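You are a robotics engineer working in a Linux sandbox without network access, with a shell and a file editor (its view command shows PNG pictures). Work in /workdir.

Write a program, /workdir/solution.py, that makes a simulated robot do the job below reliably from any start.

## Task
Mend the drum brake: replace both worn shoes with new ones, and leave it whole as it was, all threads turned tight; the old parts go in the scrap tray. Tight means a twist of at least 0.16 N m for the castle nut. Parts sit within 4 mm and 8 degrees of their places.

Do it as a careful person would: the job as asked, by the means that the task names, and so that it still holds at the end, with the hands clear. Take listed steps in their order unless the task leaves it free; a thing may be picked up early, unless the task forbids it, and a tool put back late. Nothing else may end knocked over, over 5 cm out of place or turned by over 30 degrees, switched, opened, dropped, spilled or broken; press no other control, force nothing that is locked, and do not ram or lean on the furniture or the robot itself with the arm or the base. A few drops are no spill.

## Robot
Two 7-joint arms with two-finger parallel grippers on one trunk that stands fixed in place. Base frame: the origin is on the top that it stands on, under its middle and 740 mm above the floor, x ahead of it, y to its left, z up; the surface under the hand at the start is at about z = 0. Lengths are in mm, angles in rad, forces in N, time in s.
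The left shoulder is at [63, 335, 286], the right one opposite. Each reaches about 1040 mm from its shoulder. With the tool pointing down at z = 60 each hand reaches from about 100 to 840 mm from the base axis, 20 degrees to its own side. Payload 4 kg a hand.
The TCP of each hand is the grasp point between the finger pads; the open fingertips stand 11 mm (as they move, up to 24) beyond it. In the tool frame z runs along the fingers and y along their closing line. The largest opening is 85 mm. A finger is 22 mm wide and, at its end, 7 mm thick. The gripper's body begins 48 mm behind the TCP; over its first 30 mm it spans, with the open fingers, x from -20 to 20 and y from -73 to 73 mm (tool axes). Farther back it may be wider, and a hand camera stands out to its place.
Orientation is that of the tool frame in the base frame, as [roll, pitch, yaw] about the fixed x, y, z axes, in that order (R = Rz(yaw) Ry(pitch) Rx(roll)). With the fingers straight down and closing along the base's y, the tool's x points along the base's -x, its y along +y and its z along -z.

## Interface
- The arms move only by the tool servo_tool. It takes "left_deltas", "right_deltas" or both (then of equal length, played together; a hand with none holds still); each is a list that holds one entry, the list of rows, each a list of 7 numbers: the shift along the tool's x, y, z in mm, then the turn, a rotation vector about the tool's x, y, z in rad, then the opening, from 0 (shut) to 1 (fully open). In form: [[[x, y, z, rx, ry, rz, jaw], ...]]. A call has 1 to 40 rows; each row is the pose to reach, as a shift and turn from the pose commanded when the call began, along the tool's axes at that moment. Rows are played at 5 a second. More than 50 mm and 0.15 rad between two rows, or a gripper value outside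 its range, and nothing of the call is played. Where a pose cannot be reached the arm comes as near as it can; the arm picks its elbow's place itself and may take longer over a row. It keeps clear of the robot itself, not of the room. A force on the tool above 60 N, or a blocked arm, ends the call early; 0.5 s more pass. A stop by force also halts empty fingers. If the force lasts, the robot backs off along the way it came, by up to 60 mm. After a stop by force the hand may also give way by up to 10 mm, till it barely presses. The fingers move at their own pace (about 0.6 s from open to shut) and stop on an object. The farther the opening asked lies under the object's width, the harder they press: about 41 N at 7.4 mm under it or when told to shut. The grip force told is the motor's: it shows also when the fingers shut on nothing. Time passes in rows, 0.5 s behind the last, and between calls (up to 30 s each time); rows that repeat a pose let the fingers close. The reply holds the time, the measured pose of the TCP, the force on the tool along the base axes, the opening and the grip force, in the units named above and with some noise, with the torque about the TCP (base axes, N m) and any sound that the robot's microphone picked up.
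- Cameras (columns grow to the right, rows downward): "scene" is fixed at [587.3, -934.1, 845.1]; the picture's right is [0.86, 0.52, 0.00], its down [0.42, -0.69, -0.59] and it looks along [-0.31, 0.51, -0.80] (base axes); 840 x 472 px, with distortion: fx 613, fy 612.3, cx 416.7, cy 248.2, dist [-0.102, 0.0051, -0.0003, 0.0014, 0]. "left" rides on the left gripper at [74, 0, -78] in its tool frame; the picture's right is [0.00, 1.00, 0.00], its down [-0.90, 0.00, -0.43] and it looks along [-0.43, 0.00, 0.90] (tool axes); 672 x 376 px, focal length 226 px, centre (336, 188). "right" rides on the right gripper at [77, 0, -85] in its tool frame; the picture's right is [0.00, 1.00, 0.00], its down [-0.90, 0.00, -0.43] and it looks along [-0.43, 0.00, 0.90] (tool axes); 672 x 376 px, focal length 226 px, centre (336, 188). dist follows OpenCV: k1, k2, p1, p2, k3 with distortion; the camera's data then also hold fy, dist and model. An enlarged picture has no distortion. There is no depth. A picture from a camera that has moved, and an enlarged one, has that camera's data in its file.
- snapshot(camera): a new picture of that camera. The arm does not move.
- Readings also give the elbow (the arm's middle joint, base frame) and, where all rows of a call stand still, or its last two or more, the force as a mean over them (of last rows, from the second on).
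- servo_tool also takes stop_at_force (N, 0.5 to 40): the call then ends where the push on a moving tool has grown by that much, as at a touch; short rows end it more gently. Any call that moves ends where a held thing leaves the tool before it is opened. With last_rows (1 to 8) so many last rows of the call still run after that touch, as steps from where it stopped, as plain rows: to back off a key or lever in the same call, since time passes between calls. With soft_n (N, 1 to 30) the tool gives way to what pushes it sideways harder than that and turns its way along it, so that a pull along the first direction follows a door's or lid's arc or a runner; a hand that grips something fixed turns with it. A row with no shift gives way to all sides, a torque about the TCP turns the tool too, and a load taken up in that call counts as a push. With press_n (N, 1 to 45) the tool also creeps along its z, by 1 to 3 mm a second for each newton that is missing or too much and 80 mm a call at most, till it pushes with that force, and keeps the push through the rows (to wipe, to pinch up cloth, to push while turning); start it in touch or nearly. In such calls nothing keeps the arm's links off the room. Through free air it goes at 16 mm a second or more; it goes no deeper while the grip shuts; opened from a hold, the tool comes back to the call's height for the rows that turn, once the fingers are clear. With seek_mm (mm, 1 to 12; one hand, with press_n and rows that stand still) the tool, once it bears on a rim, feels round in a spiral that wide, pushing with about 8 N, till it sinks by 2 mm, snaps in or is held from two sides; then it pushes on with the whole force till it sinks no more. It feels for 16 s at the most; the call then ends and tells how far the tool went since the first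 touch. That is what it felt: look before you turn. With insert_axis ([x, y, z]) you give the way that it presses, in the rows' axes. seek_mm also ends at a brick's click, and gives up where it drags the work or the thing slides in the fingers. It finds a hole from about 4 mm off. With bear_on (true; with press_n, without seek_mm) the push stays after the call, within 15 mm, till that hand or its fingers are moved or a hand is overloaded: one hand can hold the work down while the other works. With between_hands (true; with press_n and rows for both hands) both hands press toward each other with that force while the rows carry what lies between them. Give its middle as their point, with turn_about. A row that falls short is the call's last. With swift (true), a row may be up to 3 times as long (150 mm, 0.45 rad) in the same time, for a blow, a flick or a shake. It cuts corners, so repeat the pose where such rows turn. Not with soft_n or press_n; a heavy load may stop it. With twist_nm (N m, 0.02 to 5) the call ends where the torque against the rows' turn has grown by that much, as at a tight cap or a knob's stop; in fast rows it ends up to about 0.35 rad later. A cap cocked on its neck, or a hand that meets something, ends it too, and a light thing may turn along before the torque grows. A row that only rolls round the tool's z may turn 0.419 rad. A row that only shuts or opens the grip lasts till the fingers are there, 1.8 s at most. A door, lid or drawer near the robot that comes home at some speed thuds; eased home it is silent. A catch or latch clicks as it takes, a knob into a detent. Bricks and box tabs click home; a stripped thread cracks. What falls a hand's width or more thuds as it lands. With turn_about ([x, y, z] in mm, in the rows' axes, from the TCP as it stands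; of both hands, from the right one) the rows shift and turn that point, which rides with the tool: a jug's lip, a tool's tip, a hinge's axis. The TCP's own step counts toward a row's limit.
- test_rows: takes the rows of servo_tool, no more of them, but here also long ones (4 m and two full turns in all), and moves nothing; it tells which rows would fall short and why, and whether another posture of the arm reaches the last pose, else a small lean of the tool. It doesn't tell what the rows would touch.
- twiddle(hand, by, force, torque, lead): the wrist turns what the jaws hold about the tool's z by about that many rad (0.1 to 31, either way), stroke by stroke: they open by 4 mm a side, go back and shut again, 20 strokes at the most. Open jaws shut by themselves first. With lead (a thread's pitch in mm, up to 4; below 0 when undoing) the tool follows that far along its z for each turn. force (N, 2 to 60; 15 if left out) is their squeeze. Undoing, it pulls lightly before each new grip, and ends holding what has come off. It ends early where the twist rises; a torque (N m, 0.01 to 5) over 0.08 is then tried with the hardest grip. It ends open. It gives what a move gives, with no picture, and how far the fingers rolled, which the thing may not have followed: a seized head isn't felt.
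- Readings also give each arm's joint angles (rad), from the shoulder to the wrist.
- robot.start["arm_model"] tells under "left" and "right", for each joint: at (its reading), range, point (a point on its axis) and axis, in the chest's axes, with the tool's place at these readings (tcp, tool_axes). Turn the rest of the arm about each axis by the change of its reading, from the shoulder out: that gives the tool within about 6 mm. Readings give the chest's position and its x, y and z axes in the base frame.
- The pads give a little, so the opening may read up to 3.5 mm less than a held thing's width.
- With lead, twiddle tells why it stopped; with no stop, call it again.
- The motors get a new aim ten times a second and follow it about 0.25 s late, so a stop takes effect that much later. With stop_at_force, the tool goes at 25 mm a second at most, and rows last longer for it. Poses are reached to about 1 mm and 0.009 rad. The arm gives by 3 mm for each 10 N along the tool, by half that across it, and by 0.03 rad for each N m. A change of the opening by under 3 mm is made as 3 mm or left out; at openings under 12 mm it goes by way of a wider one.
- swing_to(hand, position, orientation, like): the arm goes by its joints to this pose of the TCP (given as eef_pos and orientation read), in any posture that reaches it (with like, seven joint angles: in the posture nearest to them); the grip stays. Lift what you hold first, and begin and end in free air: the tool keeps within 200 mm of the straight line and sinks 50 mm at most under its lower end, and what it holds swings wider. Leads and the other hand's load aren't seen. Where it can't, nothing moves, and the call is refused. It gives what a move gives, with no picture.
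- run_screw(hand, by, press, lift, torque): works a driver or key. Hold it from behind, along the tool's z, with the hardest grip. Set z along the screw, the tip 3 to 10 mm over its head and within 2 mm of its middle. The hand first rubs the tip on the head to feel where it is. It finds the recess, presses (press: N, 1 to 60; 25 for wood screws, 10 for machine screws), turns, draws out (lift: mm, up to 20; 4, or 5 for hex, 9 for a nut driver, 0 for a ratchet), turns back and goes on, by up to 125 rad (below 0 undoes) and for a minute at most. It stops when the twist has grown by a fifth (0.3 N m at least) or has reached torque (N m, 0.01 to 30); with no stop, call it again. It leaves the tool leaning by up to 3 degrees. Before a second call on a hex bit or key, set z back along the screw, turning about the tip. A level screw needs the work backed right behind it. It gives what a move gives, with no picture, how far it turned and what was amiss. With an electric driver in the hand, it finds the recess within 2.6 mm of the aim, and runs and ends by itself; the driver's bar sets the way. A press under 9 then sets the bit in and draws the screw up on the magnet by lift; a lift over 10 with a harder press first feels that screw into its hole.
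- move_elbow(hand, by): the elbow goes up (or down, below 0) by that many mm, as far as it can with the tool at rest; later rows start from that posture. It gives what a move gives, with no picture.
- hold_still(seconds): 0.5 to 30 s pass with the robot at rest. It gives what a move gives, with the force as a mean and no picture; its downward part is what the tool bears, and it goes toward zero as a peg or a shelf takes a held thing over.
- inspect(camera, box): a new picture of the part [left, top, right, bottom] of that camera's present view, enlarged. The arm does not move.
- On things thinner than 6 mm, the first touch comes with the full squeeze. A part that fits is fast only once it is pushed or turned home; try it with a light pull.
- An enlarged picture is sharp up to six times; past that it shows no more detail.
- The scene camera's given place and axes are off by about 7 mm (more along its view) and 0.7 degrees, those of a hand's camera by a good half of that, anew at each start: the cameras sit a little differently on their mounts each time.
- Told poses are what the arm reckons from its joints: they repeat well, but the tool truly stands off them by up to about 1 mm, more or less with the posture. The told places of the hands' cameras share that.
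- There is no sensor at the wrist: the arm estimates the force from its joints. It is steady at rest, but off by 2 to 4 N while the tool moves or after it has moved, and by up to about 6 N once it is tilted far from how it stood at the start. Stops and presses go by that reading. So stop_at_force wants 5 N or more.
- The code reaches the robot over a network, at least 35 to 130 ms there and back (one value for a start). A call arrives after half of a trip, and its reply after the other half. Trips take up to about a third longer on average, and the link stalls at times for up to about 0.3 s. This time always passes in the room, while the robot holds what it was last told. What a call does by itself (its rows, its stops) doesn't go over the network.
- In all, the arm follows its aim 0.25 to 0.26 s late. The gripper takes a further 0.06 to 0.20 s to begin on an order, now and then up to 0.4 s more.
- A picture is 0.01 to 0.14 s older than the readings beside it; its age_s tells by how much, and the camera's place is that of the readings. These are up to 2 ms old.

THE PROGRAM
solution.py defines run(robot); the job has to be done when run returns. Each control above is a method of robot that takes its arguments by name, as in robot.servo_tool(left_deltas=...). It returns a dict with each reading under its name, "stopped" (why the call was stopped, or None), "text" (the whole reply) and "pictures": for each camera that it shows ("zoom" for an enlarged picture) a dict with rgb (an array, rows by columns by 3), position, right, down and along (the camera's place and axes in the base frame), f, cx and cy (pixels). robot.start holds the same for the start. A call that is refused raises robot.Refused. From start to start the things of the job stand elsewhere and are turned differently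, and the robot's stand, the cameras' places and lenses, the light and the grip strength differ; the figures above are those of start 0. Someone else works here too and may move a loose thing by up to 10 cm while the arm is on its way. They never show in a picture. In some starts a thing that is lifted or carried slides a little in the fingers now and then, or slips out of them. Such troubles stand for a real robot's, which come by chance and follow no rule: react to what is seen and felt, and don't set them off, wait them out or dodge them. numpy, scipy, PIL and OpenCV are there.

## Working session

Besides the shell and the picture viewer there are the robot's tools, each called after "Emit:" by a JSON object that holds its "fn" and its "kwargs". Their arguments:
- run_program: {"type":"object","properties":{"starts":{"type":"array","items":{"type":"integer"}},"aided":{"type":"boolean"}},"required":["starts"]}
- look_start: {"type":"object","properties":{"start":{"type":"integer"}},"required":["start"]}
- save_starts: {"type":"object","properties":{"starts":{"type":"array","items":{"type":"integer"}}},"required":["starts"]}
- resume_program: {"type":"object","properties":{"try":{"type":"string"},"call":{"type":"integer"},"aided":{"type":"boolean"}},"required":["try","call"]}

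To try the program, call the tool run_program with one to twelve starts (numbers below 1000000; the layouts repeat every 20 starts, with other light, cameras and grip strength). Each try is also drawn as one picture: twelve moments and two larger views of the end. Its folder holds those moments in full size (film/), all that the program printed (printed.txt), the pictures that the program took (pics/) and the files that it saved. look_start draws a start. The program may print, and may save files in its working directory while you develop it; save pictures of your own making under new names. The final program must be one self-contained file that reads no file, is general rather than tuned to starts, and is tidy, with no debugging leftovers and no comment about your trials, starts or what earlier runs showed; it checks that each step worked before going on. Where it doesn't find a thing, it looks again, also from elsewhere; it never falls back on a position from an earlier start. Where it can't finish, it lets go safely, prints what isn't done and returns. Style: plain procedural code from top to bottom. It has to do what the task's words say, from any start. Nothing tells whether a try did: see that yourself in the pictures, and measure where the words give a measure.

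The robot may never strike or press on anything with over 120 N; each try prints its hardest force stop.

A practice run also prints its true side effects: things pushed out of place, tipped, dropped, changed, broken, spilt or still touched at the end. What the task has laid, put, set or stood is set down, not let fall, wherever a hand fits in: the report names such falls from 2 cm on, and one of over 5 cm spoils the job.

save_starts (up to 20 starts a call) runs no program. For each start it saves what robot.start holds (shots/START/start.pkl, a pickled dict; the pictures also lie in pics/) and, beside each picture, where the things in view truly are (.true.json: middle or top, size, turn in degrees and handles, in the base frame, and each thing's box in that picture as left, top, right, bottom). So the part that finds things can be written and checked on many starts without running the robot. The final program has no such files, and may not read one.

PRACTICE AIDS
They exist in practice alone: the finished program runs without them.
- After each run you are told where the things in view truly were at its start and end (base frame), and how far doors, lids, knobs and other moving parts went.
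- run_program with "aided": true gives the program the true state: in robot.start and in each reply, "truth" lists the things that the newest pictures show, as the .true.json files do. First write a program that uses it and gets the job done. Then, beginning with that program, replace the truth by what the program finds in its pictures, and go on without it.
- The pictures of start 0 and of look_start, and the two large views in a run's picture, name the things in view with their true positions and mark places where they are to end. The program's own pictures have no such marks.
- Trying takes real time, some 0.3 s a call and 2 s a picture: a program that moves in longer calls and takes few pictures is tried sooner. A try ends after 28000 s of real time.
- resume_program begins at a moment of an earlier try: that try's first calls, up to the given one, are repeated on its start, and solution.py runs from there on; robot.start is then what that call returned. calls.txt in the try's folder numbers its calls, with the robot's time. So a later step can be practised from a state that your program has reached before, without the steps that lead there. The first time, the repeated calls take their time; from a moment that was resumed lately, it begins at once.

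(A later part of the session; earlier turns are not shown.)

View /workdir/tmp/a.png

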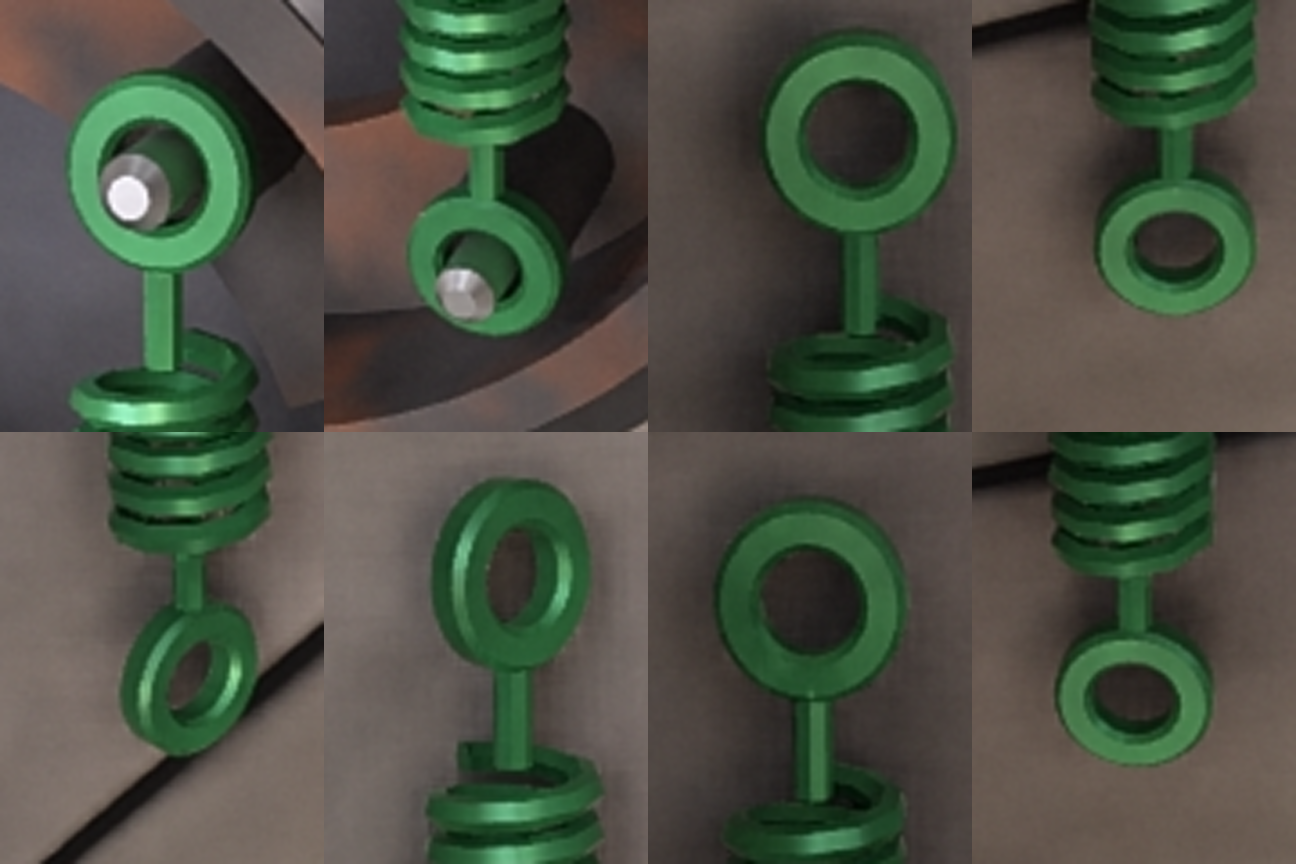

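```bash
cd /workdir && ls -la . src dev runs && cat mk.sh && wc -l src/*.py
```

```text
.:
total 108
drwxr-xr-x  9 agent agent  4096 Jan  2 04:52 .
drwxr-xr-x 22 root  root   4096 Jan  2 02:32 ..
drwxr-xr-x  2 agent agent  4096 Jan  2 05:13 dev
-rw-r--r--  1 agent agent    40 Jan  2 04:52 mk.sh
-rw-r--r--  1 agent agent   708 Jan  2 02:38 mont.py
drwxr-xr-x  2 agent agent  4096 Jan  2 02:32 pics
drwxr-xr-x 50 agent agent  4096 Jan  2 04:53 runs
drwxr-xr-x 22 agent agent  4096 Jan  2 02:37 shots
-rw-r--r--  1 agent agent 59506 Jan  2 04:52 solution.py
drwxr-xr-x  2 agent agent  4096 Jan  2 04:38 src
drwxr-xr-x  3 agent agent  4096 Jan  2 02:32 start0
drwxr-xr-x  2 agent agent  4096 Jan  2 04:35 tmp

dev:
total 180
drwxr-xr-x 2 agent agent 4096 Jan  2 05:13 .
drwxr-xr-x 9 agent agent 4096 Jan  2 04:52 ..
-rw-r--r-- 1 agent agent 4396 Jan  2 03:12 base.py
-rw-r--r-- 1 agent agent  886 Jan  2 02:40 e1.py
-rw-r--r-- 1 agent agent  611 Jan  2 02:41 e2.py
-rw-r--r-- 1 agent agent 1665 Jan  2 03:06 e3.py
-rw-r--r-- 1 agent agent 1297 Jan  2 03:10 e4.py
-rw-r--r-- 1 agent agent 1208 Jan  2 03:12 e5.py
-rw-r--r-- 1 agent agent  735 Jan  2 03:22 e6.py
-rw-r--r-- 1 agent agent 1158 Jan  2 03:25 e7.py
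-rw-r--r-- 1 agent agent 1468 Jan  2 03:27 e8.py
-rw-r--r-- 1 agent agent 3618 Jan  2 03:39 f1.py
-rw-r--r-- 1 agent agent 3034 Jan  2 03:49 f2.py
-rw-r--r-- 1 agent agent 2751 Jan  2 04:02 f3.py
-rw-r--r-- 1 agent agent  537 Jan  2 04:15 f4.py
-rw-r--r-- 1 agent agent 1941 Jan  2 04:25 f5.py
-rw-r--r-- 1 agent agent 3990 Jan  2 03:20 freefit.py
-rw-r--r-- 1 agent agent 1170 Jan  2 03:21 g1.py
-rw-r--r-- 1 agent agent 1227 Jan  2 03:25 g2.py
-rw-r--r-- 1 agent agent  676 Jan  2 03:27 g3.py
-rw-r--r-- 1 agent agent 1137 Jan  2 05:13 g4.py
-rw-r--r-- 1 agent agent 1257 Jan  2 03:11 gview.py
-rw-r--r-- 1 agent agent 1787 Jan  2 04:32 lib.py
-rw-r--r-- 1 agent agent 1814 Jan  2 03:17 m1.py
-rw-r--r-- 1 agent agent  810 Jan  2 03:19 m2.py
-rw-r--r-- 1 agent agent 2625 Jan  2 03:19 m3.py
-rw-r--r-- 1 agent agent 1844 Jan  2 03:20 m4.py
-rw-r--r-- 1 agent agent 1370 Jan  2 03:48 m5.py
-rw-r--r-- 1 agent agent 1618 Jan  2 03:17 meas.py
-rw-r--r-- 1 agent agent 1442 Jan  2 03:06 ortho.py
-rw-r--r-- 1 agent agent  771 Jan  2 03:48 pk.py
-rw-r--r-- 1 agent agent  530 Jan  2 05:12 sv.py
-rw-r--r-- 1 agent agent  368 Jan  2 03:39 t1.py
-rw-r--r-- 1 agent agent  632 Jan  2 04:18 t2.py
-rw-r--r-- 1 agent agent 1327 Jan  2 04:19 t3.py
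-rw-r--r-- 1 agent agent  998 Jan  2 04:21 t4.py
-rw-r--r-- 1 agent agent  843 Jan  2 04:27 t5.py
-rw-r--r-- 1 agent agent 1115 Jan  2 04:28 t6.py
-rw-r--r-- 1 agent agent 1444 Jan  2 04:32 t7.py
-rw-r--r-- 1 agent agent 1666 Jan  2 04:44 t8.py
-rw-r--r-- 1 agent agent  569 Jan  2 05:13 t9.py
-rw-r--r-- 1 agent agent 2941 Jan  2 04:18 tb.py
-rw-r--r-- 1 agent agent 4681 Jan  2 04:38 trace.py

runs:
total 200
drwxr-xr-x 50 agent agent 4096 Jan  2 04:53 .
drwxr-xr-x  9 agent agent 4096 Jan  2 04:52 ..
drwxr-xr-x  4 agent agent 4096 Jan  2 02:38 002_start0
drwxr-xr-x  4 agent agent 4096 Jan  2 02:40 003_start0
drwxr-xr-x  4 agent agent 4096 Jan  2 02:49 004_start0
drwxr-xr-x  4 agent agent 4096 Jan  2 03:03 005_start0
drwxr-xr-x  4 agent agent 4096 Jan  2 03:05 006_start0
drwxr-xr-x  4 agent agent 4096 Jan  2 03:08 007_start0
drwxr-xr-x  4 agent agent 4096 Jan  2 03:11 008_start17
drwxr-xr-x  4 agent agent 4096 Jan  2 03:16 009_start0
drwxr-xr-x  3 agent agent 4096 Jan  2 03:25 010_start0
drwxr-xr-x  3 agent agent 4096 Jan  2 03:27 011_start0
drwxr-xr-x  4 agent agent 4096 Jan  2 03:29 012_start0
drwxr-xr-x  4 agent agent 4096 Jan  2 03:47 013_start0
drwxr-xr-x  4 agent agent 4096 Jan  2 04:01 014_start0
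drwxr-xr-x  4 agent agent 4096 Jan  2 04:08 015_start0
drwxr-xr-x  4 agent agent 4096 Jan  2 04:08 015_start1
drwxr-xr-x  4 agent agent 4096 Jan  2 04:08 015_start10
drwxr-xr-x  4 agent agent 4096 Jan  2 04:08 015_start12
drwxr-xr-x  4 agent agent 4096 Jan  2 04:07 015_start14
drwxr-xr-x  4 agent agent 4096 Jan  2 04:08 015_start17
drwxr-xr-x  4 agent agent 4096 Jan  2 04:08 015_start2
drwxr-xr-x  4 agent agent 4096 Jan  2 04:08 015_start3
drwxr-xr-x  4 agent agent 4096 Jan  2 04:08 015_start5
drwxr-xr-x  4 agent agent 4096 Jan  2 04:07 015_start6
drwxr-xr-x  4 agent agent 4096 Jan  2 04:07 015_start8
drwxr-xr-x  4 agent agent 4096 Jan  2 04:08 015_start9
drwxr-xr-x  4 agent agent 4096 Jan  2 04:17 016_start0
drwxr-xr-x  4 agent agent 4096 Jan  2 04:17 016_start11
drwxr-xr-x  4 agent agent 4096 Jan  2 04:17 016_start14
drwxr-xr-x  4 agent agent 4096 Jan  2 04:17 016_start16
drwxr-xr-x  4 agent agent 4096 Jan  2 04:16 016_start17
drwxr-xr-x  4 agent agent 4096 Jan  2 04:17 016_start18
drwxr-xr-x  4 agent agent 4096 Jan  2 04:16 016_start19
drwxr-xr-x  4 agent agent 4096 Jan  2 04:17 016_start2
drwxr-xr-x  4 agent agent 4096 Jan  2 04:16 016_start4
drwxr-xr-x  4 agent agent 4096 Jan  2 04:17 016_start5
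drwxr-xr-x  4 agent agent 4096 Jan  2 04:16 016_start6
drwxr-xr-x  4 agent agent 4096 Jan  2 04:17 016_start7
drwxr-xr-x  4 agent agent 4096 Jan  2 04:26 017_start22
drwxr-xr-x  4 agent agent 4096 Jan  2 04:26 017_start24
drwxr-xr-x  4 agent agent 4096 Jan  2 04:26 017_start25
drwxr-xr-x  4 agent agent 4096 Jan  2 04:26 017_start26
drwxr-xr-x  4 agent agent 4096 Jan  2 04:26 017_start27
drwxr-xr-x  4 agent agent 4096 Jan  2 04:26 017_start28
drwxr-xr-x  4 agent agent 4096 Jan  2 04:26 017_start34
drwxr-xr-x  4 agent agent 4096 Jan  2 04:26 017_start36
drwxr-xr-x  4 agent agent 4096 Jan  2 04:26 017_start38
drwxr-xr-x  4 agent agent 4096 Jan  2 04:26 017_start39
drwxr-xr-x  4 agent agent 4096 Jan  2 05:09 018_start23

src:
total 84
drwxr-xr-x 2 agent agent  4096 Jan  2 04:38 .
drwxr-xr-x 9 agent agent  4096 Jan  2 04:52 ..
-rw-r--r-- 1 agent agent   362 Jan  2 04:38 00_head.py
-rw-r--r-- 1 agent agent  6635 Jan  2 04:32 10_geom.py
-rw-r--r-- 1 agent agent  5371 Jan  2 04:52 20_parts.py
-rw-r--r-- 1 agent agent 12409 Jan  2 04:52 30_vis.py
-rw-r--r-- 1 agent agent  6774 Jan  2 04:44 40_move.py
-rw-r--r-- 1 agent agent  7780 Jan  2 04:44 45_plan.py
-rw-r--r-- 1 agent agent  7383 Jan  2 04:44 50_survey.py
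-rw-r--r-- 1 agent agent   748 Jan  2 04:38 55_find.py
-rw-r--r-- 1 agent agent  4873 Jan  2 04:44 60_handle.py
-rw-r--r-- 1 agent agent  2490 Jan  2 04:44 70_job.py
cat src/*.py dev/trace.py > solution.py
   18 src/00_head.py
  155 src/10_geom.py
  103 src/20_parts.py
  254 src/30_vis.py
  142 src/40_move.py
  124 src/45_plan.py
  139 src/50_survey.py
   21 src/55_find.py
  119 src/60_handle.py
   60 src/70_job.py
 1135 total
```

```bash
cd /workdir && cat src/00_head.py src/10_geom.py src/20_parts.py src/30_vis.py
```

```text
"""Replace both shoes of a drum brake, using the right arm and its hand camera."""
import functools
import itertools
import math

import cv2
import numpy as np
from scipy.ndimage import distance_transform_edt, label, maximum_filter1d
from scipy.spatial.transform import Rotation

STATE = {}
WORLD = {}


class Stuck(Exception):
    """The job cannot go on."""


# ---------------------------------------------------------------- poses and solids

UP = np.array([0.0, 0.0, 1.0])
ON_ITS_SIDE = np.array([[0.0, 0.0, 1.0], [1.0, 0.0, 0.0], [0.0, 1.0, 0.0]])


def unit(heading):
    return np.array([math.cos(math.radians(heading)), math.sin(math.radians(heading)), 0.0])


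def wrap(angle, period=360.0):
    return (angle + period / 2) % period - period / 2


def pose(position=(0, 0, 0), yaw=0.0, pitch=0.0, roll=0.0):
    """A 4 x 4 pose from a position and angles in degrees."""
    T = np.eye(4)
    T[:3, :3] = Rotation.from_euler('ZYX', [yaw, pitch, roll], degrees=True).as_matrix()
    T[:3, 3] = position
    return T


def carry(T, points):
    return np.asarray(points, float) @ T[:3, :3].T + T[:3, 3]


def shifted(T, by):
    return pose(by) @ T


def raised(T, by):
    return shifted(T, by * UP)


def yaw_of(T):
    return math.degrees(math.atan2(T[1, 0], T[0, 0]))


def tilt_of(T):
    return math.degrees(math.acos(np.clip(T[2, 2], -1, 1)))


def nudge(step):
    """The small motion given by three shifts in mm and three turns in degrees."""
    T = np.eye(4)
    T[:3, :3] = Rotation.from_rotvec(np.radians(step[3:6])).as_matrix()
    T[:3, 3] = step[:3]
    return T


def disc(at, radius, z0, z1, bore=0.0, arc=None, show='tbs', axes=np.eye(3)):
    """An upright cylinder, tube or sector. show names its sharp edges: top, bottom, sides."""
    return dict(at=np.array(at[:2], float), radius=radius, bore=bore, arc=arc, z=(z0, z1), show=show, axes=axes)


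def prism(corners, z0, z1, show='tbs', axes=np.eye(3)):
    """An upright prism over a convex outline."""
    corners = np.array(corners, float)[:, :2]
    sides = np.roll(corners, -1, 0) - corners
    normals = sides[:, ::-1] * [1, -1] / np.linalg.norm(sides, axis=1, keepdims=True)
    normals *= np.sign(((corners - corners.mean(0)) * normals).sum(1))[:, None]
    return dict(corners=corners, normals=normals, z=(z0, z1), show=show, axes=axes)


def block(at, length, width, z0, z1, yaw=0.0, **more):
    outline = np.array([[1, 1, 0], [-1, 1, 0], [-1, -1, 0], [1, -1, 0]]) * [length / 2, width / 2, 0]
    return prism(carry(pose((at[0], at[1], 0), yaw), outline), z0, z1, **more)


def hexagon(at, flats, z0, z1, yaw=0.0, **more):
    return prism([at[:2] + flats / math.sqrt(3) * unit(yaw + 30 + 60 * k)[:2] for k in range(6)], z0, z1, **more)


def distance(solids, points):
    """How far the points lie outside the solids; below zero inside."""
    nearest = np.full(points.shape[:-1], 1e4)
    for s in solids:
        P = points @ s['axes']
        if 'corners' in s:
            across = functools.reduce(np.maximum, [(P[..., 0] - c[0]) * n[0] + (P[..., 1] - c[1]) * n[1]
                                                   for c, n in zip(s['corners'], s['normals'])])
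        else:
            x, y = P[..., 0] - s['at'][0], P[..., 1] - s['at'][1]
            r = np.sqrt(x * x + y * y)
            across = np.maximum(r - s['radius'], s['bore'] - r) if s['bore'] else r - s['radius']
            if s['arc']:
                a, b = unit(s['arc'][0]), unit(s['arc'][1])
                across = np.maximum(across, np.maximum(x * a[1] - y * a[0], y * b[0] - x * b[1]))
        along = np.maximum(s['z'][0] - P[..., 2], P[..., 2] - s['z'][1])
        corner = np.sqrt(np.maximum(across, 0) ** 2 + np.maximum(along, 0) ** 2)
        nearest = np.minimum(nearest, corner + np.minimum(np.maximum(across, along), 0))
    return nearest


def outline(s, gap):
    """Points round a solid's ground plan, their outward normals, and its corners."""
    points, normals, straight = [], [], []
    if 'corners' in s:
        straight = list(zip(s['corners'], np.roll(s['corners'], -1, 0), s['normals']))
    else:
        a0, a1 = s['arc'] or (0, 360)
        for r, sign in ((s['radius'], 1), (s['bore'], -1)):
            count = max(12, int(math.radians(a1 - a0) * r / gap)) if r else 0
            angles = np.radians(a0 + (a1 - a0) * (np.arange(count) + 0.5) / max(count, 1))
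            out = np.stack([np.cos(angles), np.sin(angles)], -1)
            points.append(s['at'] + r * out)
            normals.append(sign * out)
        for a, side in zip(s['arc'] or (), (-90, 90)):
            straight.append((s['at'] + s['bore'] * unit(a)[:2], s['at'] + s['radius'] * unit(a)[:2], unit(a + side)[:2]))
    for a, b, normal in straight:
        count = max(2, int(np.linalg.norm(b - a) / gap))
        points.append(a + np.outer((np.arange(count) + 0.5) / count, b - a))
        normals.append(np.tile(normal, (count, 1)))
    return np.vstack(points), np.vstack(normals), [end for a, b, _ in straight for end in ((a, b) if 'at' in s else (a,))]


def skin(solids, gap):
    """Points on the rims and walls of the solids."""
    points = []
    for s in solids:
        flat, _, corners = outline(s, gap)
        levels = np.linspace(*s['z'], int((s['z'][1] - s['z'][0]) / gap) + 2)
        points.append(np.array([[*p, z] for z in levels for p in [*flat, *corners]]) @ s['axes'].T)
    return np.vstack(points)


def edges(solids, eye, gap):
    """Points on the sharp edges and contours of the solids as seen from eye, and the edges' directions."""
    rows = []
    for number, s in enumerate(solids):
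        flat, normals, corners = outline(s, gap)
        local = []
        for letter, z, sign in (('t', s['z'][1], 1), ('b', s['z'][0], -1)):
            if letter in s['show']:
                ones = np.ones((len(flat), 1))
                local.append(np.hstack([flat, z * ones, normals[:, ::-1] * [-1, 1], 0 * ones, normals, sign * ones]))
        if 's' in s['show']:
            middle = s['corners'].mean(0) if 'corners' in s else s['at']
            if not corners:
                x, y = (eye @ s['axes'])[:2] - middle
                if math.hypot(x, y) > 1.5 * s['radius']:
                    spread = math.degrees(math.acos(s['radius'] / math.hypot(x, y)))
                    corners = [middle + s['radius'] * unit(math.degrees(math.atan2(y, x)) + k * spread)[:2] for k in (-1, 1)]
            count = max(1, int((s['z'][1] - s['z'][0]) / gap))
            for c in corners:
                out = (c - middle) / np.linalg.norm(c - middle)
                local.append([[*c, z, 0, 0, 1, *out, 0] for z in np.interp(np.arange(count) + 0.5, (0, count), s['z'])])
        if local:
            turned = np.vstack(local).reshape(-1, 3, 3) @ s['axes'].T
            rows.append(np.hstack([turned.reshape(-1, 9), np.full((len(turned), 1), number)]))
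    rows = np.vstack(rows)
    rows = rows[distance(solids, rows[:, :3] + 0.5 * rows[:, 6:9]) > 0.2]
    return rows[:, :3], rows[:, 3:6], rows[:, 6:]


# ---------------------------------------------------------------- the parts, each in its own frame

def finger_solids(opening):
    """Pads, fingers and links of the gripper in the tool's frame."""
    half, tip = opening / 2, tip_reach(opening)
    solids = []
    for side in (1, -1):
        for width, corners in (
                (11.2, [(half, tip), (half + 7.3, tip), (half + 7.3, tip - 38), (half, tip - 38)]),
                (8, [(half + 7, tip - 5), (half + 14.5, tip - 7), (half + 14.5, tip - 42), (half + 7, tip - 42)]),
                (8, [(half + 7, tip - 34), (half + 14.5, tip - 34), (half + 26, tip - 45), (half + 7, tip - 50)]),
                (14, [(half + 20, tip - 48), (half + 26, tip - 44), (half + 31, tip - 47), (66 + half / 4, -66 - half / 2),
                      (58, -76 - half / 2)]),
                (14, [(half + 1.5, tip - 39), (half + 14, tip - 39), (20, -80), (7, -80)]),
                (19, [(half * 0.6 + 3, -42), (half * 0.6 + 17, -42), (20, -84), (7, -84)]),
                (15, [(0, -48), (22, -48), (43, -84), (0, -84)])):
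            solids.append(prism(np.array(corners) * [side, 1], -width, width, axes=ON_ITS_SIDE))
    return solids


def tip_reach(opening):
    """How far the fingertips stand beyond the TCP."""
    return math.sqrt(57.5 ** 2 - (opening / 2 - 5.5) ** 2) - 33.0


@functools.cache
def hand_skin(opening):
    """Points on the whole hand, closest together at the fingers' ends."""
    solids = finger_solids(opening)
    return np.vstack([skin([s], 2.5 if s['corners'][:, 1].max() > 0 else 5.0) for s in solids] + [HAND_BODY])


def both(make):
    return make(1) + make(-1)


HAND_BODY = skin([disc((0, 0), 42, -340, -98), block((-46, 0), 24, 36, -123, -84), block((66, 0), 60, 36, -125, -80),
                  block((55, 0), 46, 92, -172, -133), block((0, 0), 40, 86, -100, -80)], 12.0)
PLATE = [block((0, 0), 160.3, 160.3, 0, 8.5, show='t')] + \
    [s for x in (66.7, -66.7) for y in (66.7, -66.7) for s in (disc((x, y), 8.3, 8.5, 10.2, show='t'), disc((x, y), 6.5, 10, 16, show=''))]
BACKPLATE = [disc((0, 0), 69.5, 41, 45, show='t'), disc((0, 0), 30, 8, 41, show='')]
SPINDLE = [disc((0, 0), 10.5, 45, 75.6, show='ts'), disc((0, 0), 7.5, 75.6, 104, show='s'),
           disc((0, 0), 6, 104, 123, show='s'), disc((0, 0), 5, 123, 124.1, show='t')]
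ANCHORS = both(lambda k: [disc((13.6 * k, 48.55 * k), 4, 45, 57, show='s'), disc((13.6 * k, 48.55 * k), 2.9, 57, 58.2, show='t'),
                          block((3.2 * k, -50.8 * k), 5, 13, 45, 58, show='t')])
BRAKE = PLATE + BACKPLATE + SPINDLE + ANCHORS
SHOE = [disc((0, 0), 53.3, 0, 5.1, bore=36.1, arc=(-68.2, 64.5), show='t'),
        disc((0, 0), 57.9, 0, 22.2, bore=53.2, arc=(-68.2, 63.9), show='t'),
        disc((0, 0), 62, 1, 21.2, bore=57.9, arc=(-62, 57.9), show='t'),
        disc((13.6, 48.55), 8.6, 0, 8, bore=4.8, show='t'),
        disc((0, 0), 57.9, 0, 12.2, bore=42, arc=(-80.2, -68.1), show='t')] + \
    both(lambda k: [disc((33.2, 30.2 * k), 4.8, 5, 19.4, show='ts'), disc((33.2, 30.2 * k), 2.2, 19.4, 26.2, show='s'),
                    disc((33.2, 30.2 * k), 1.2, 26.2, 27.3, show='t')])
SPRING = [disc((0, 0), 5.75, -22, 22, axes=ON_ITS_SIDE, show='s'), disc((0, 0), 1.1, -28, 28, axes=ON_ITS_SIDE, show='s')] + \
    both(lambda k: [disc((33.2 * k, 0), 5.8, -1.3, 1.3, bore=3.4, show='t')])
DRUM = [disc((0, 0), 67, 27, 33.2, bore=8.2, show='t'), disc((0, 0), 67.3, 0.5, 27, bore=63, show='b'),
        disc((0, 0), 19.6, 33, 53.9, bore=8.3, show='ts')] + \
    [s for at in (56 * unit(72 * k) for k in range(5)) for s in (
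        disc(at, 7.3, 33, 36.7, show='t'), disc(at, 3.8, 36.7, 49, show='s'), disc(at, 3, 49, 50.4, show='t'))]
WASHER = [disc((0, 0), 15, 0.3, 5.8, bore=8.2, show='tb')]
NUT = [hexagon(np.zeros(2), 24.1, 0, 11.5)] + [block(9.1 * unit(60 * k), 4.1, 4.1, 11.5, 15.2, 60 * k, show='t') for k in range(6)]
TRAY = both(lambda k: [block((0, 78.5 * k), 169, 2.5, 0, 34.5, show='t'), block((83.5 * k, 0), 2.5, 159, 0, 34.5, show='t')]) + \
    [block((0, 0), 169, 159, 0, 4, show='')]
ARM = [disc((0, 0), 55, 0, 350)]
SHAPES = dict(brake=BRAKE, shoe=SHOE, spring=SPRING, drum=DRUM, washer=WASHER, nut=NUT, tray=TRAY, arm=ARM)
SKINS = {name: skin(solids, 5.0) for name, solids in SHAPES.items()}
STACK = dict(drum=47.0, washer=101.0, nut=107.0)


def kind(name):
    return name.split()[-1]


def shape(name):
    return SHAPES[kind(name)]


def middle(name):
    return (SKINS[kind(name)].min(0) + SKINS[kind(name)].max(0)) / 2


def girth(name):
    """The radius of a part's ground plan."""
    return np.linalg.norm((SKINS[kind(name)] - middle(name))[:, :2], axis=1).max()


def apart(name, A, B):
    """How far a part's farthest point moves from one pose to the other."""
    return np.linalg.norm(carry(A, SKINS[kind(name)]) - carry(B, SKINS[kind(name)]), axis=1).max()


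def others(name=None):
    """The shapes and poses of all known things but one."""
    return [(shape(other), T) for other, T in WORLD.items() if other != name]


def clashes(name, T):
    """Whether a part in that pose would lie inside another thing."""
    inner = (SKINS[kind(name)][:, None] + lattice([1.2] * 3, [1.2] * 3)).reshape(-1, 3)
    inner = carry(T, inner[distance(shape(name), inner) < -1])
    return any(np.mean(distance(solids, carry(np.linalg.inv(U), inner)) < 0) > 0.06 for solids, U in others(name))


# ---------------------------------------------------------------- pictures

GOOD_FIT = 0.5


def make_view(picture, tool=None, opening=None):
    """A picture with its camera; a hand's picture also knows where the fingers were."""
    u, _, vt = np.linalg.svd(np.stack([picture['right'], picture['down'], picture['along']], 1))
    told = pose(picture['position'])
    told[:3, :3] = u @ vt
    return dict(rgb=np.asarray(picture['rgb']), told=told, tool=tool, opening=opening, dist=picture.get('dist'),
                focal=np.array([picture['f'], picture.get('fy', picture['f'])]),
                centre=np.array([picture['cx'], picture['cy']]))


def camera_of(view):
    return view['told'] if view['tool'] is None else view['told'] @ STATE['hand mount']


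def project(view, points):
    camera = camera_of(view)
    local = (np.asarray(points, float) - camera[:3, 3]) @ camera[:3, :3]
    flat = local[..., :2] / np.maximum(local[..., 2:], 1.0)
    if view['dist'] is not None:
        k1, k2, p1, p2, k3 = view['dist']
        x, y = flat[..., 0], flat[..., 1]
        r2 = np.minimum(x * x + y * y, 1.6)
        gain = 1 + r2 * (k1 + r2 * (k2 + r2 * k3))
        flat = np.stack([x * gain + 2 * p1 * x * y + p2 * (r2 + 2 * x * x),
                         y * gain + 2 * p2 * x * y + p1 * (r2 + 2 * y * y)], -1)
    return flat * view['focal'] + view['centre']


def sample(image, pixels):
    """The image's values at pixels of any shape."""
    flat = pixels.reshape(-1, 2).astype(np.float32)
    padded = np.resize(flat, (len(flat) // 512 + 1, 512, 2))
    values = cv2.remap(image, padded, None, cv2.INTER_LINEAR, borderMode=cv2.BORDER_REPLICATE)
    values = values.reshape(len(padded) * 512, -1)
    return values[:len(flat)].reshape(*pixels.shape[:-1], values.shape[1])


def pixel_size(view, point):
    """How many mm one pixel covers at a point."""
    camera = camera_of(view)
    return float((np.asarray(point) - camera[:3, 3]) @ camera[:3, 2] / view['focal'][0])


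def finger_mask(view):
    """The pixels that the hand's own fingers cover."""
    if 'fingers' not in view:
        mask = np.zeros(view['rgb'].shape[:2], np.uint8)
        for s in finger_solids(view['opening']) if view['tool'] is not None else ():
            corners = np.array([[*c, z] for c in s['corners'] for z in s['z']]) @ s['axes'].T
            hull = cv2.convexHull(project(view, carry(view['tool'], corners)).clip(-2e4, 2e4).astype(np.int32))
            cv2.fillConvexPoly(mask, hull, 255)
        view['fingers'] = mask
    return view['fingers']


def unhidden(view, pixels):
    """Which pixels lie inside the picture and beside the fingers."""
    inside = ((pixels > 4) & (pixels < np.array(view['rgb'].shape[1::-1]) - 5)).all(-1)
    return inside & (sample(finger_mask(view), pixels)[..., 0] == 0)


def in_sight(view, points, things):
    """Which points the camera sees past the fingers and past the things, given as (solids, pose)."""
    seen = unhidden(view, project(view, points))
    ways = camera_of(view)[:3, 3] - points
    ways /= np.linalg.norm(ways, axis=1, keepdims=True)
    steps = np.concatenate([[0.6, 1.2, 2, 3, 4.2, 5.5], np.arange(7, 40, 2.0), np.arange(42, 125, 4.0)])
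    for solids, T in things:
        rays = points[seen, None] + ways[seen, None] * steps[:, None]
        seen[seen] = (distance(solids, carry(np.linalg.inv(T), rays)) > np.minimum(0.1 * steps - 0.2, 0.4)).all(1)
    return seen


def shades(view):
    """The picture smoothed, and scaled so that edges in dark and in bright parts count alike."""
    if 'shades' not in view:
        view['shades'] = np.log(cv2.GaussianBlur(view['rgb'].astype(np.float32), (0, 0), 0.9) + 45)
    return view['shades']


def slopes(image):
    return [cv2.Sobel(image, cv2.CV_32F, 1 - k, k, scale=0.125) for k in (0, 1)]


def trace(view, solids, T, others=(), gap=None):
    """The visible edge points of a part in its own frame, with their normals in the picture."""
    size = pixel_size(view, T[:3, 3])
    eye = carry(np.linalg.inv(T), camera_of(view)[:3, 3])
    points, ways, extra = edges(solids, eye, gap or max(0.8, 7 * size))
    here = project(view, carry(T, points))
    along = project(view, carry(T, points + 0.5 * ways)) - here
    length = np.linalg.norm(along, axis=1)
    keep = in_sight(view, carry(T, points), [(solids, T), *others]) & (length * size > 0.1)
    return dict(view=view, points=points[keep], normals=(along[keep] / length[keep, None])[:, ::-1] * [-1, 1],
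                size=size, extra=extra[keep])


def profiles(line, pixels, reach):
    """The edge strength across each traced point, at every pixel from -reach to reach."""
    normals = line['normals'][:, None, None]
    spots = pixels[:, None, None] + np.arange(-reach, reach + 1)[:, None, None] * normals \
        + np.array([-1.5, 0, 1.5])[:, None] * normals[..., ::-1] * [1, -1]
    gx, gy = (sample(g, spots).mean(2) for g in slopes(shades(line['view'])))
    across = np.linalg.norm(gx * normals[:, 0, :, :1] + gy * normals[:, 0, :, 1:], axis=-1)
    sideways = np.linalg.norm(gx * normals[:, 0, :, 1:] - gy * normals[:, 0, :, :1], axis=-1)
    return np.maximum(across - 0.7 * sideways, 0)


def nearest_peaks(strength, width):
    """For each profile the offset of its most likely edge, and how clear that edge is."""
    reach = strength.shape[1] // 2
    middle, before, after = strength[:, 1:-1], strength[:, :-2], strength[:, 2:]
    offsets = np.arange(1 - reach, reach) + 0.5 * (after - before) / np.maximum(2 * middle - before - after, 1e-6)
    clear = np.where((middle >= before) & (middle > after), middle ** 2 / (middle ** 2 + 0.02 ** 2), 0)
    best = (clear * middle ** 0.3 * np.exp(-0.5 * (offsets / width) ** 2)).argmax(1)
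    rows = np.arange(len(best))
    return np.where(clear[rows, best] > 0, offsets[rows, best], 0), clear[rows, best]


def sensitivity(lines, place, x):
    """Where place(x) draws the traced points, and how far each moves across its edge with each unknown."""
    here = place(x)
    moved = [place(x + 0.02 * step) for step in np.eye(len(x))]
    return here, [np.stack([((m[k] - here[k]) * line['normals']).sum(1) / 0.02 for m in moved], 1)
                  for k, line in enumerate(lines)]


def sweep(lines, place, x, trials):
    """Of the trial steps from x, the one that lays the traced points best on edges."""
    here, rates = sensitivity(lines, place, x)
    total = np.zeros(len(trials))
    for line, pixels, rate in zip(lines, here, rates):
        if len(pixels):
            every = max(1, len(pixels) // 350)
            offsets = np.rint(rate[::every].astype(np.float32) @ trials.T.astype(np.float32)).astype(np.int32)
            reach = int(np.abs(offsets).max()) + 1
            strength = maximum_filter1d(profiles(line, pixels, reach)[::every], 1 + 2 * int(0.35 / line['size']), axis=1)
            strength = (strength / (strength + 0.04)).astype(np.float32)
            total += np.take_along_axis(strength, offsets + reach, 1).sum(0) * every
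    return x + trials[total.argmax()]


def settle(lines, place, x, spread, widths=(1.0, 0.6, 0.4, 0.25, 0.25)):
    """Refine the unknowns x until the traced points lie on edges. Also gives the share of points that do."""
    start, share = np.array(x, float), 0.0
    for width in widths:
        here, rates = sensitivity(lines, place, x)
        misses, clear, scales = [], [], []
        for line, pixels in zip(lines, here):
            scale = max(width / line['size'], 1.0 + width)
            offsets, quality = nearest_peaks(profiles(line, pixels, int(2.5 * scale) + 2), scale)
            misses.append(offsets / scale)
            clear.append(quality)
            scales.append(np.full(len(pixels), scale))
        misses, clear = np.concatenate(misses), np.concatenate(clear)
        if len(misses) < 12:
            return x, 0.0
        A, step = np.vstack(rates) / np.concatenate(scales)[:, None], np.zeros(len(x))
        for _ in range(5):
            weights = clear / (1 + ((misses - A @ step) / 0.6) ** 2) ** 2
            step = np.linalg.solve(A.T @ (A * weights[:, None]) + np.diag(1 / np.square(spread)),
                                   A.T @ (weights * misses) + (start - x) / np.square(spread))
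        x = x + step
        share = float(np.mean(clear * (np.abs(misses - A @ step) < 1.0)))
    return x, share


def lattice(reaches, steps):
    axes = [np.arange(-int(r / s), int(r / s) + 1) * s for r, s in zip(reaches, steps)]
    return np.stack(np.meshgrid(*axes, indexing='ij'), -1).reshape(-1, len(axes)).astype(float)


def fit(views, solids, T, frame, reach, others=()):
    """Fit a part's pose to the pictures. reach bounds its three shifts and three turns, along the axes of frame."""
    free = np.flatnonzero(reach)
    reach = np.array(reach, float)[free]

    def moved(x):
        step = np.zeros(6)
        step[free] = x
        return frame @ nudge(step) @ np.linalg.inv(frame) @ T

    def place(x):
        return [project(line['view'], carry(moved(x), line['points'])) for line in lines]

    x = np.zeros(len(free))
    lines = [trace(view, solids, T, others) for view in views]
    if sum(len(line['points']) for line in lines) < 12:
        return T, 0.0
    size = max(np.linalg.norm(carry(np.linalg.inv(frame) @ T, line['points']), axis=1).max(initial=1) for line in lines)
    steps = np.where(free < 3, 0.7, 0.7 * 57 / size)
    steps *= max(1, (np.prod(2 * (reach // steps) + 1) / 20000) ** (1 / len(free)))
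    x = sweep(lines, place, x, lattice(reach, steps))
    lines = [trace(view, solids, moved(x), others) for view in views]
    x, share = settle(lines, place, x, reach)
    return moved(x), share


def best_of(pairs, key=1):
    return max(pairs, key=lambda pair: pair[key], default=(None, 0.0))


def ground_grid(centre, reach, grid, z=0.0):
    """Points of a level square round centre, indexed by their steps along y and x."""
    steps = np.arange(-int(reach / grid), int(reach / grid) + 1) * grid
    return np.stack(np.broadcast_arrays(centre[0] + steps, centre[1] + steps[:, None], z), -1).astype(np.float32)


def edge_field(views, points):
    """How clearly the pictures show an edge at each point of a level grid, and twice its direction, as a complex number."""
    total, count = 0, 0
    for view in views:
        pixels = project(view, points)
        gx, gy = slopes(sample(shades(view), pixels))
        seen = unhidden(view, pixels)
        total = total + seen * ((gx + 1j * gy) ** 2).sum(-1) / ((gx * gx + gy * gy).sum(-1) + 0.04 ** 2)
        count = count + seen
    return (total / np.maximum(count, min(len(views), 2))).astype(np.complex64)


def spot(views, solids, poses, centre, reach, grid, count=1):
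    """The best matches of a part anywhere within reach of centre, as (score, pose). poses give its turns and heights."""
    points, ways, _ = edges(solids, 500 * UP, 3 * grid)
    border = int(np.linalg.norm(carry(poses[0], points)[:, :2], axis=1).max() / grid) + 4
    places = ground_grid(centre, reach, grid)
    size, fields = len(places), {}
    best, which = np.full((size, size), -1, np.float32), np.zeros((size, size), int)
    for number, T in enumerate(poses):
        shown, directions = carry(T, points), ways @ T[:3, :3].T
        keep = (np.abs(directions[:, 2]) < 0.5) & (distance(solids, points + 3 * T[2, :3]) > 0)
        score = np.zeros((size, size), np.float32)
        for (x, y, z), (dx, dy, _) in zip(shown[keep] / grid, directions[keep]):
            level, sector = round(z / 2), round(math.atan2(dy, dx) / math.pi * 12 + 6) % 12
            if level not in fields:
                field = edge_field(views, ground_grid(centre, (size // 2 + border + 0.5) * grid, grid, 2 * level * grid))
                fields[level] = [(field * np.exp(-1j * k * math.pi / 6)).real.astype(np.float32) for k in range(12)]
            row, column = np.clip([border + round(y), border + round(x)], 0, 2 * border)
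            score += fields[level][sector][row:row + size, column:column + size]
        score /= max(keep.sum(), 1)
        which[score > best] = number
        best = np.maximum(best, score)
    matches = []
    for _ in range(count):
        at = np.unravel_index(best.argmax(), best.shape)
        matches.append((float(best[at]), shifted(poses[which[at]], places[at])))
        best[np.linalg.norm(places - places[at], axis=-1) < max(15, 0.4 * border * grid)] = -1
    return matches
```

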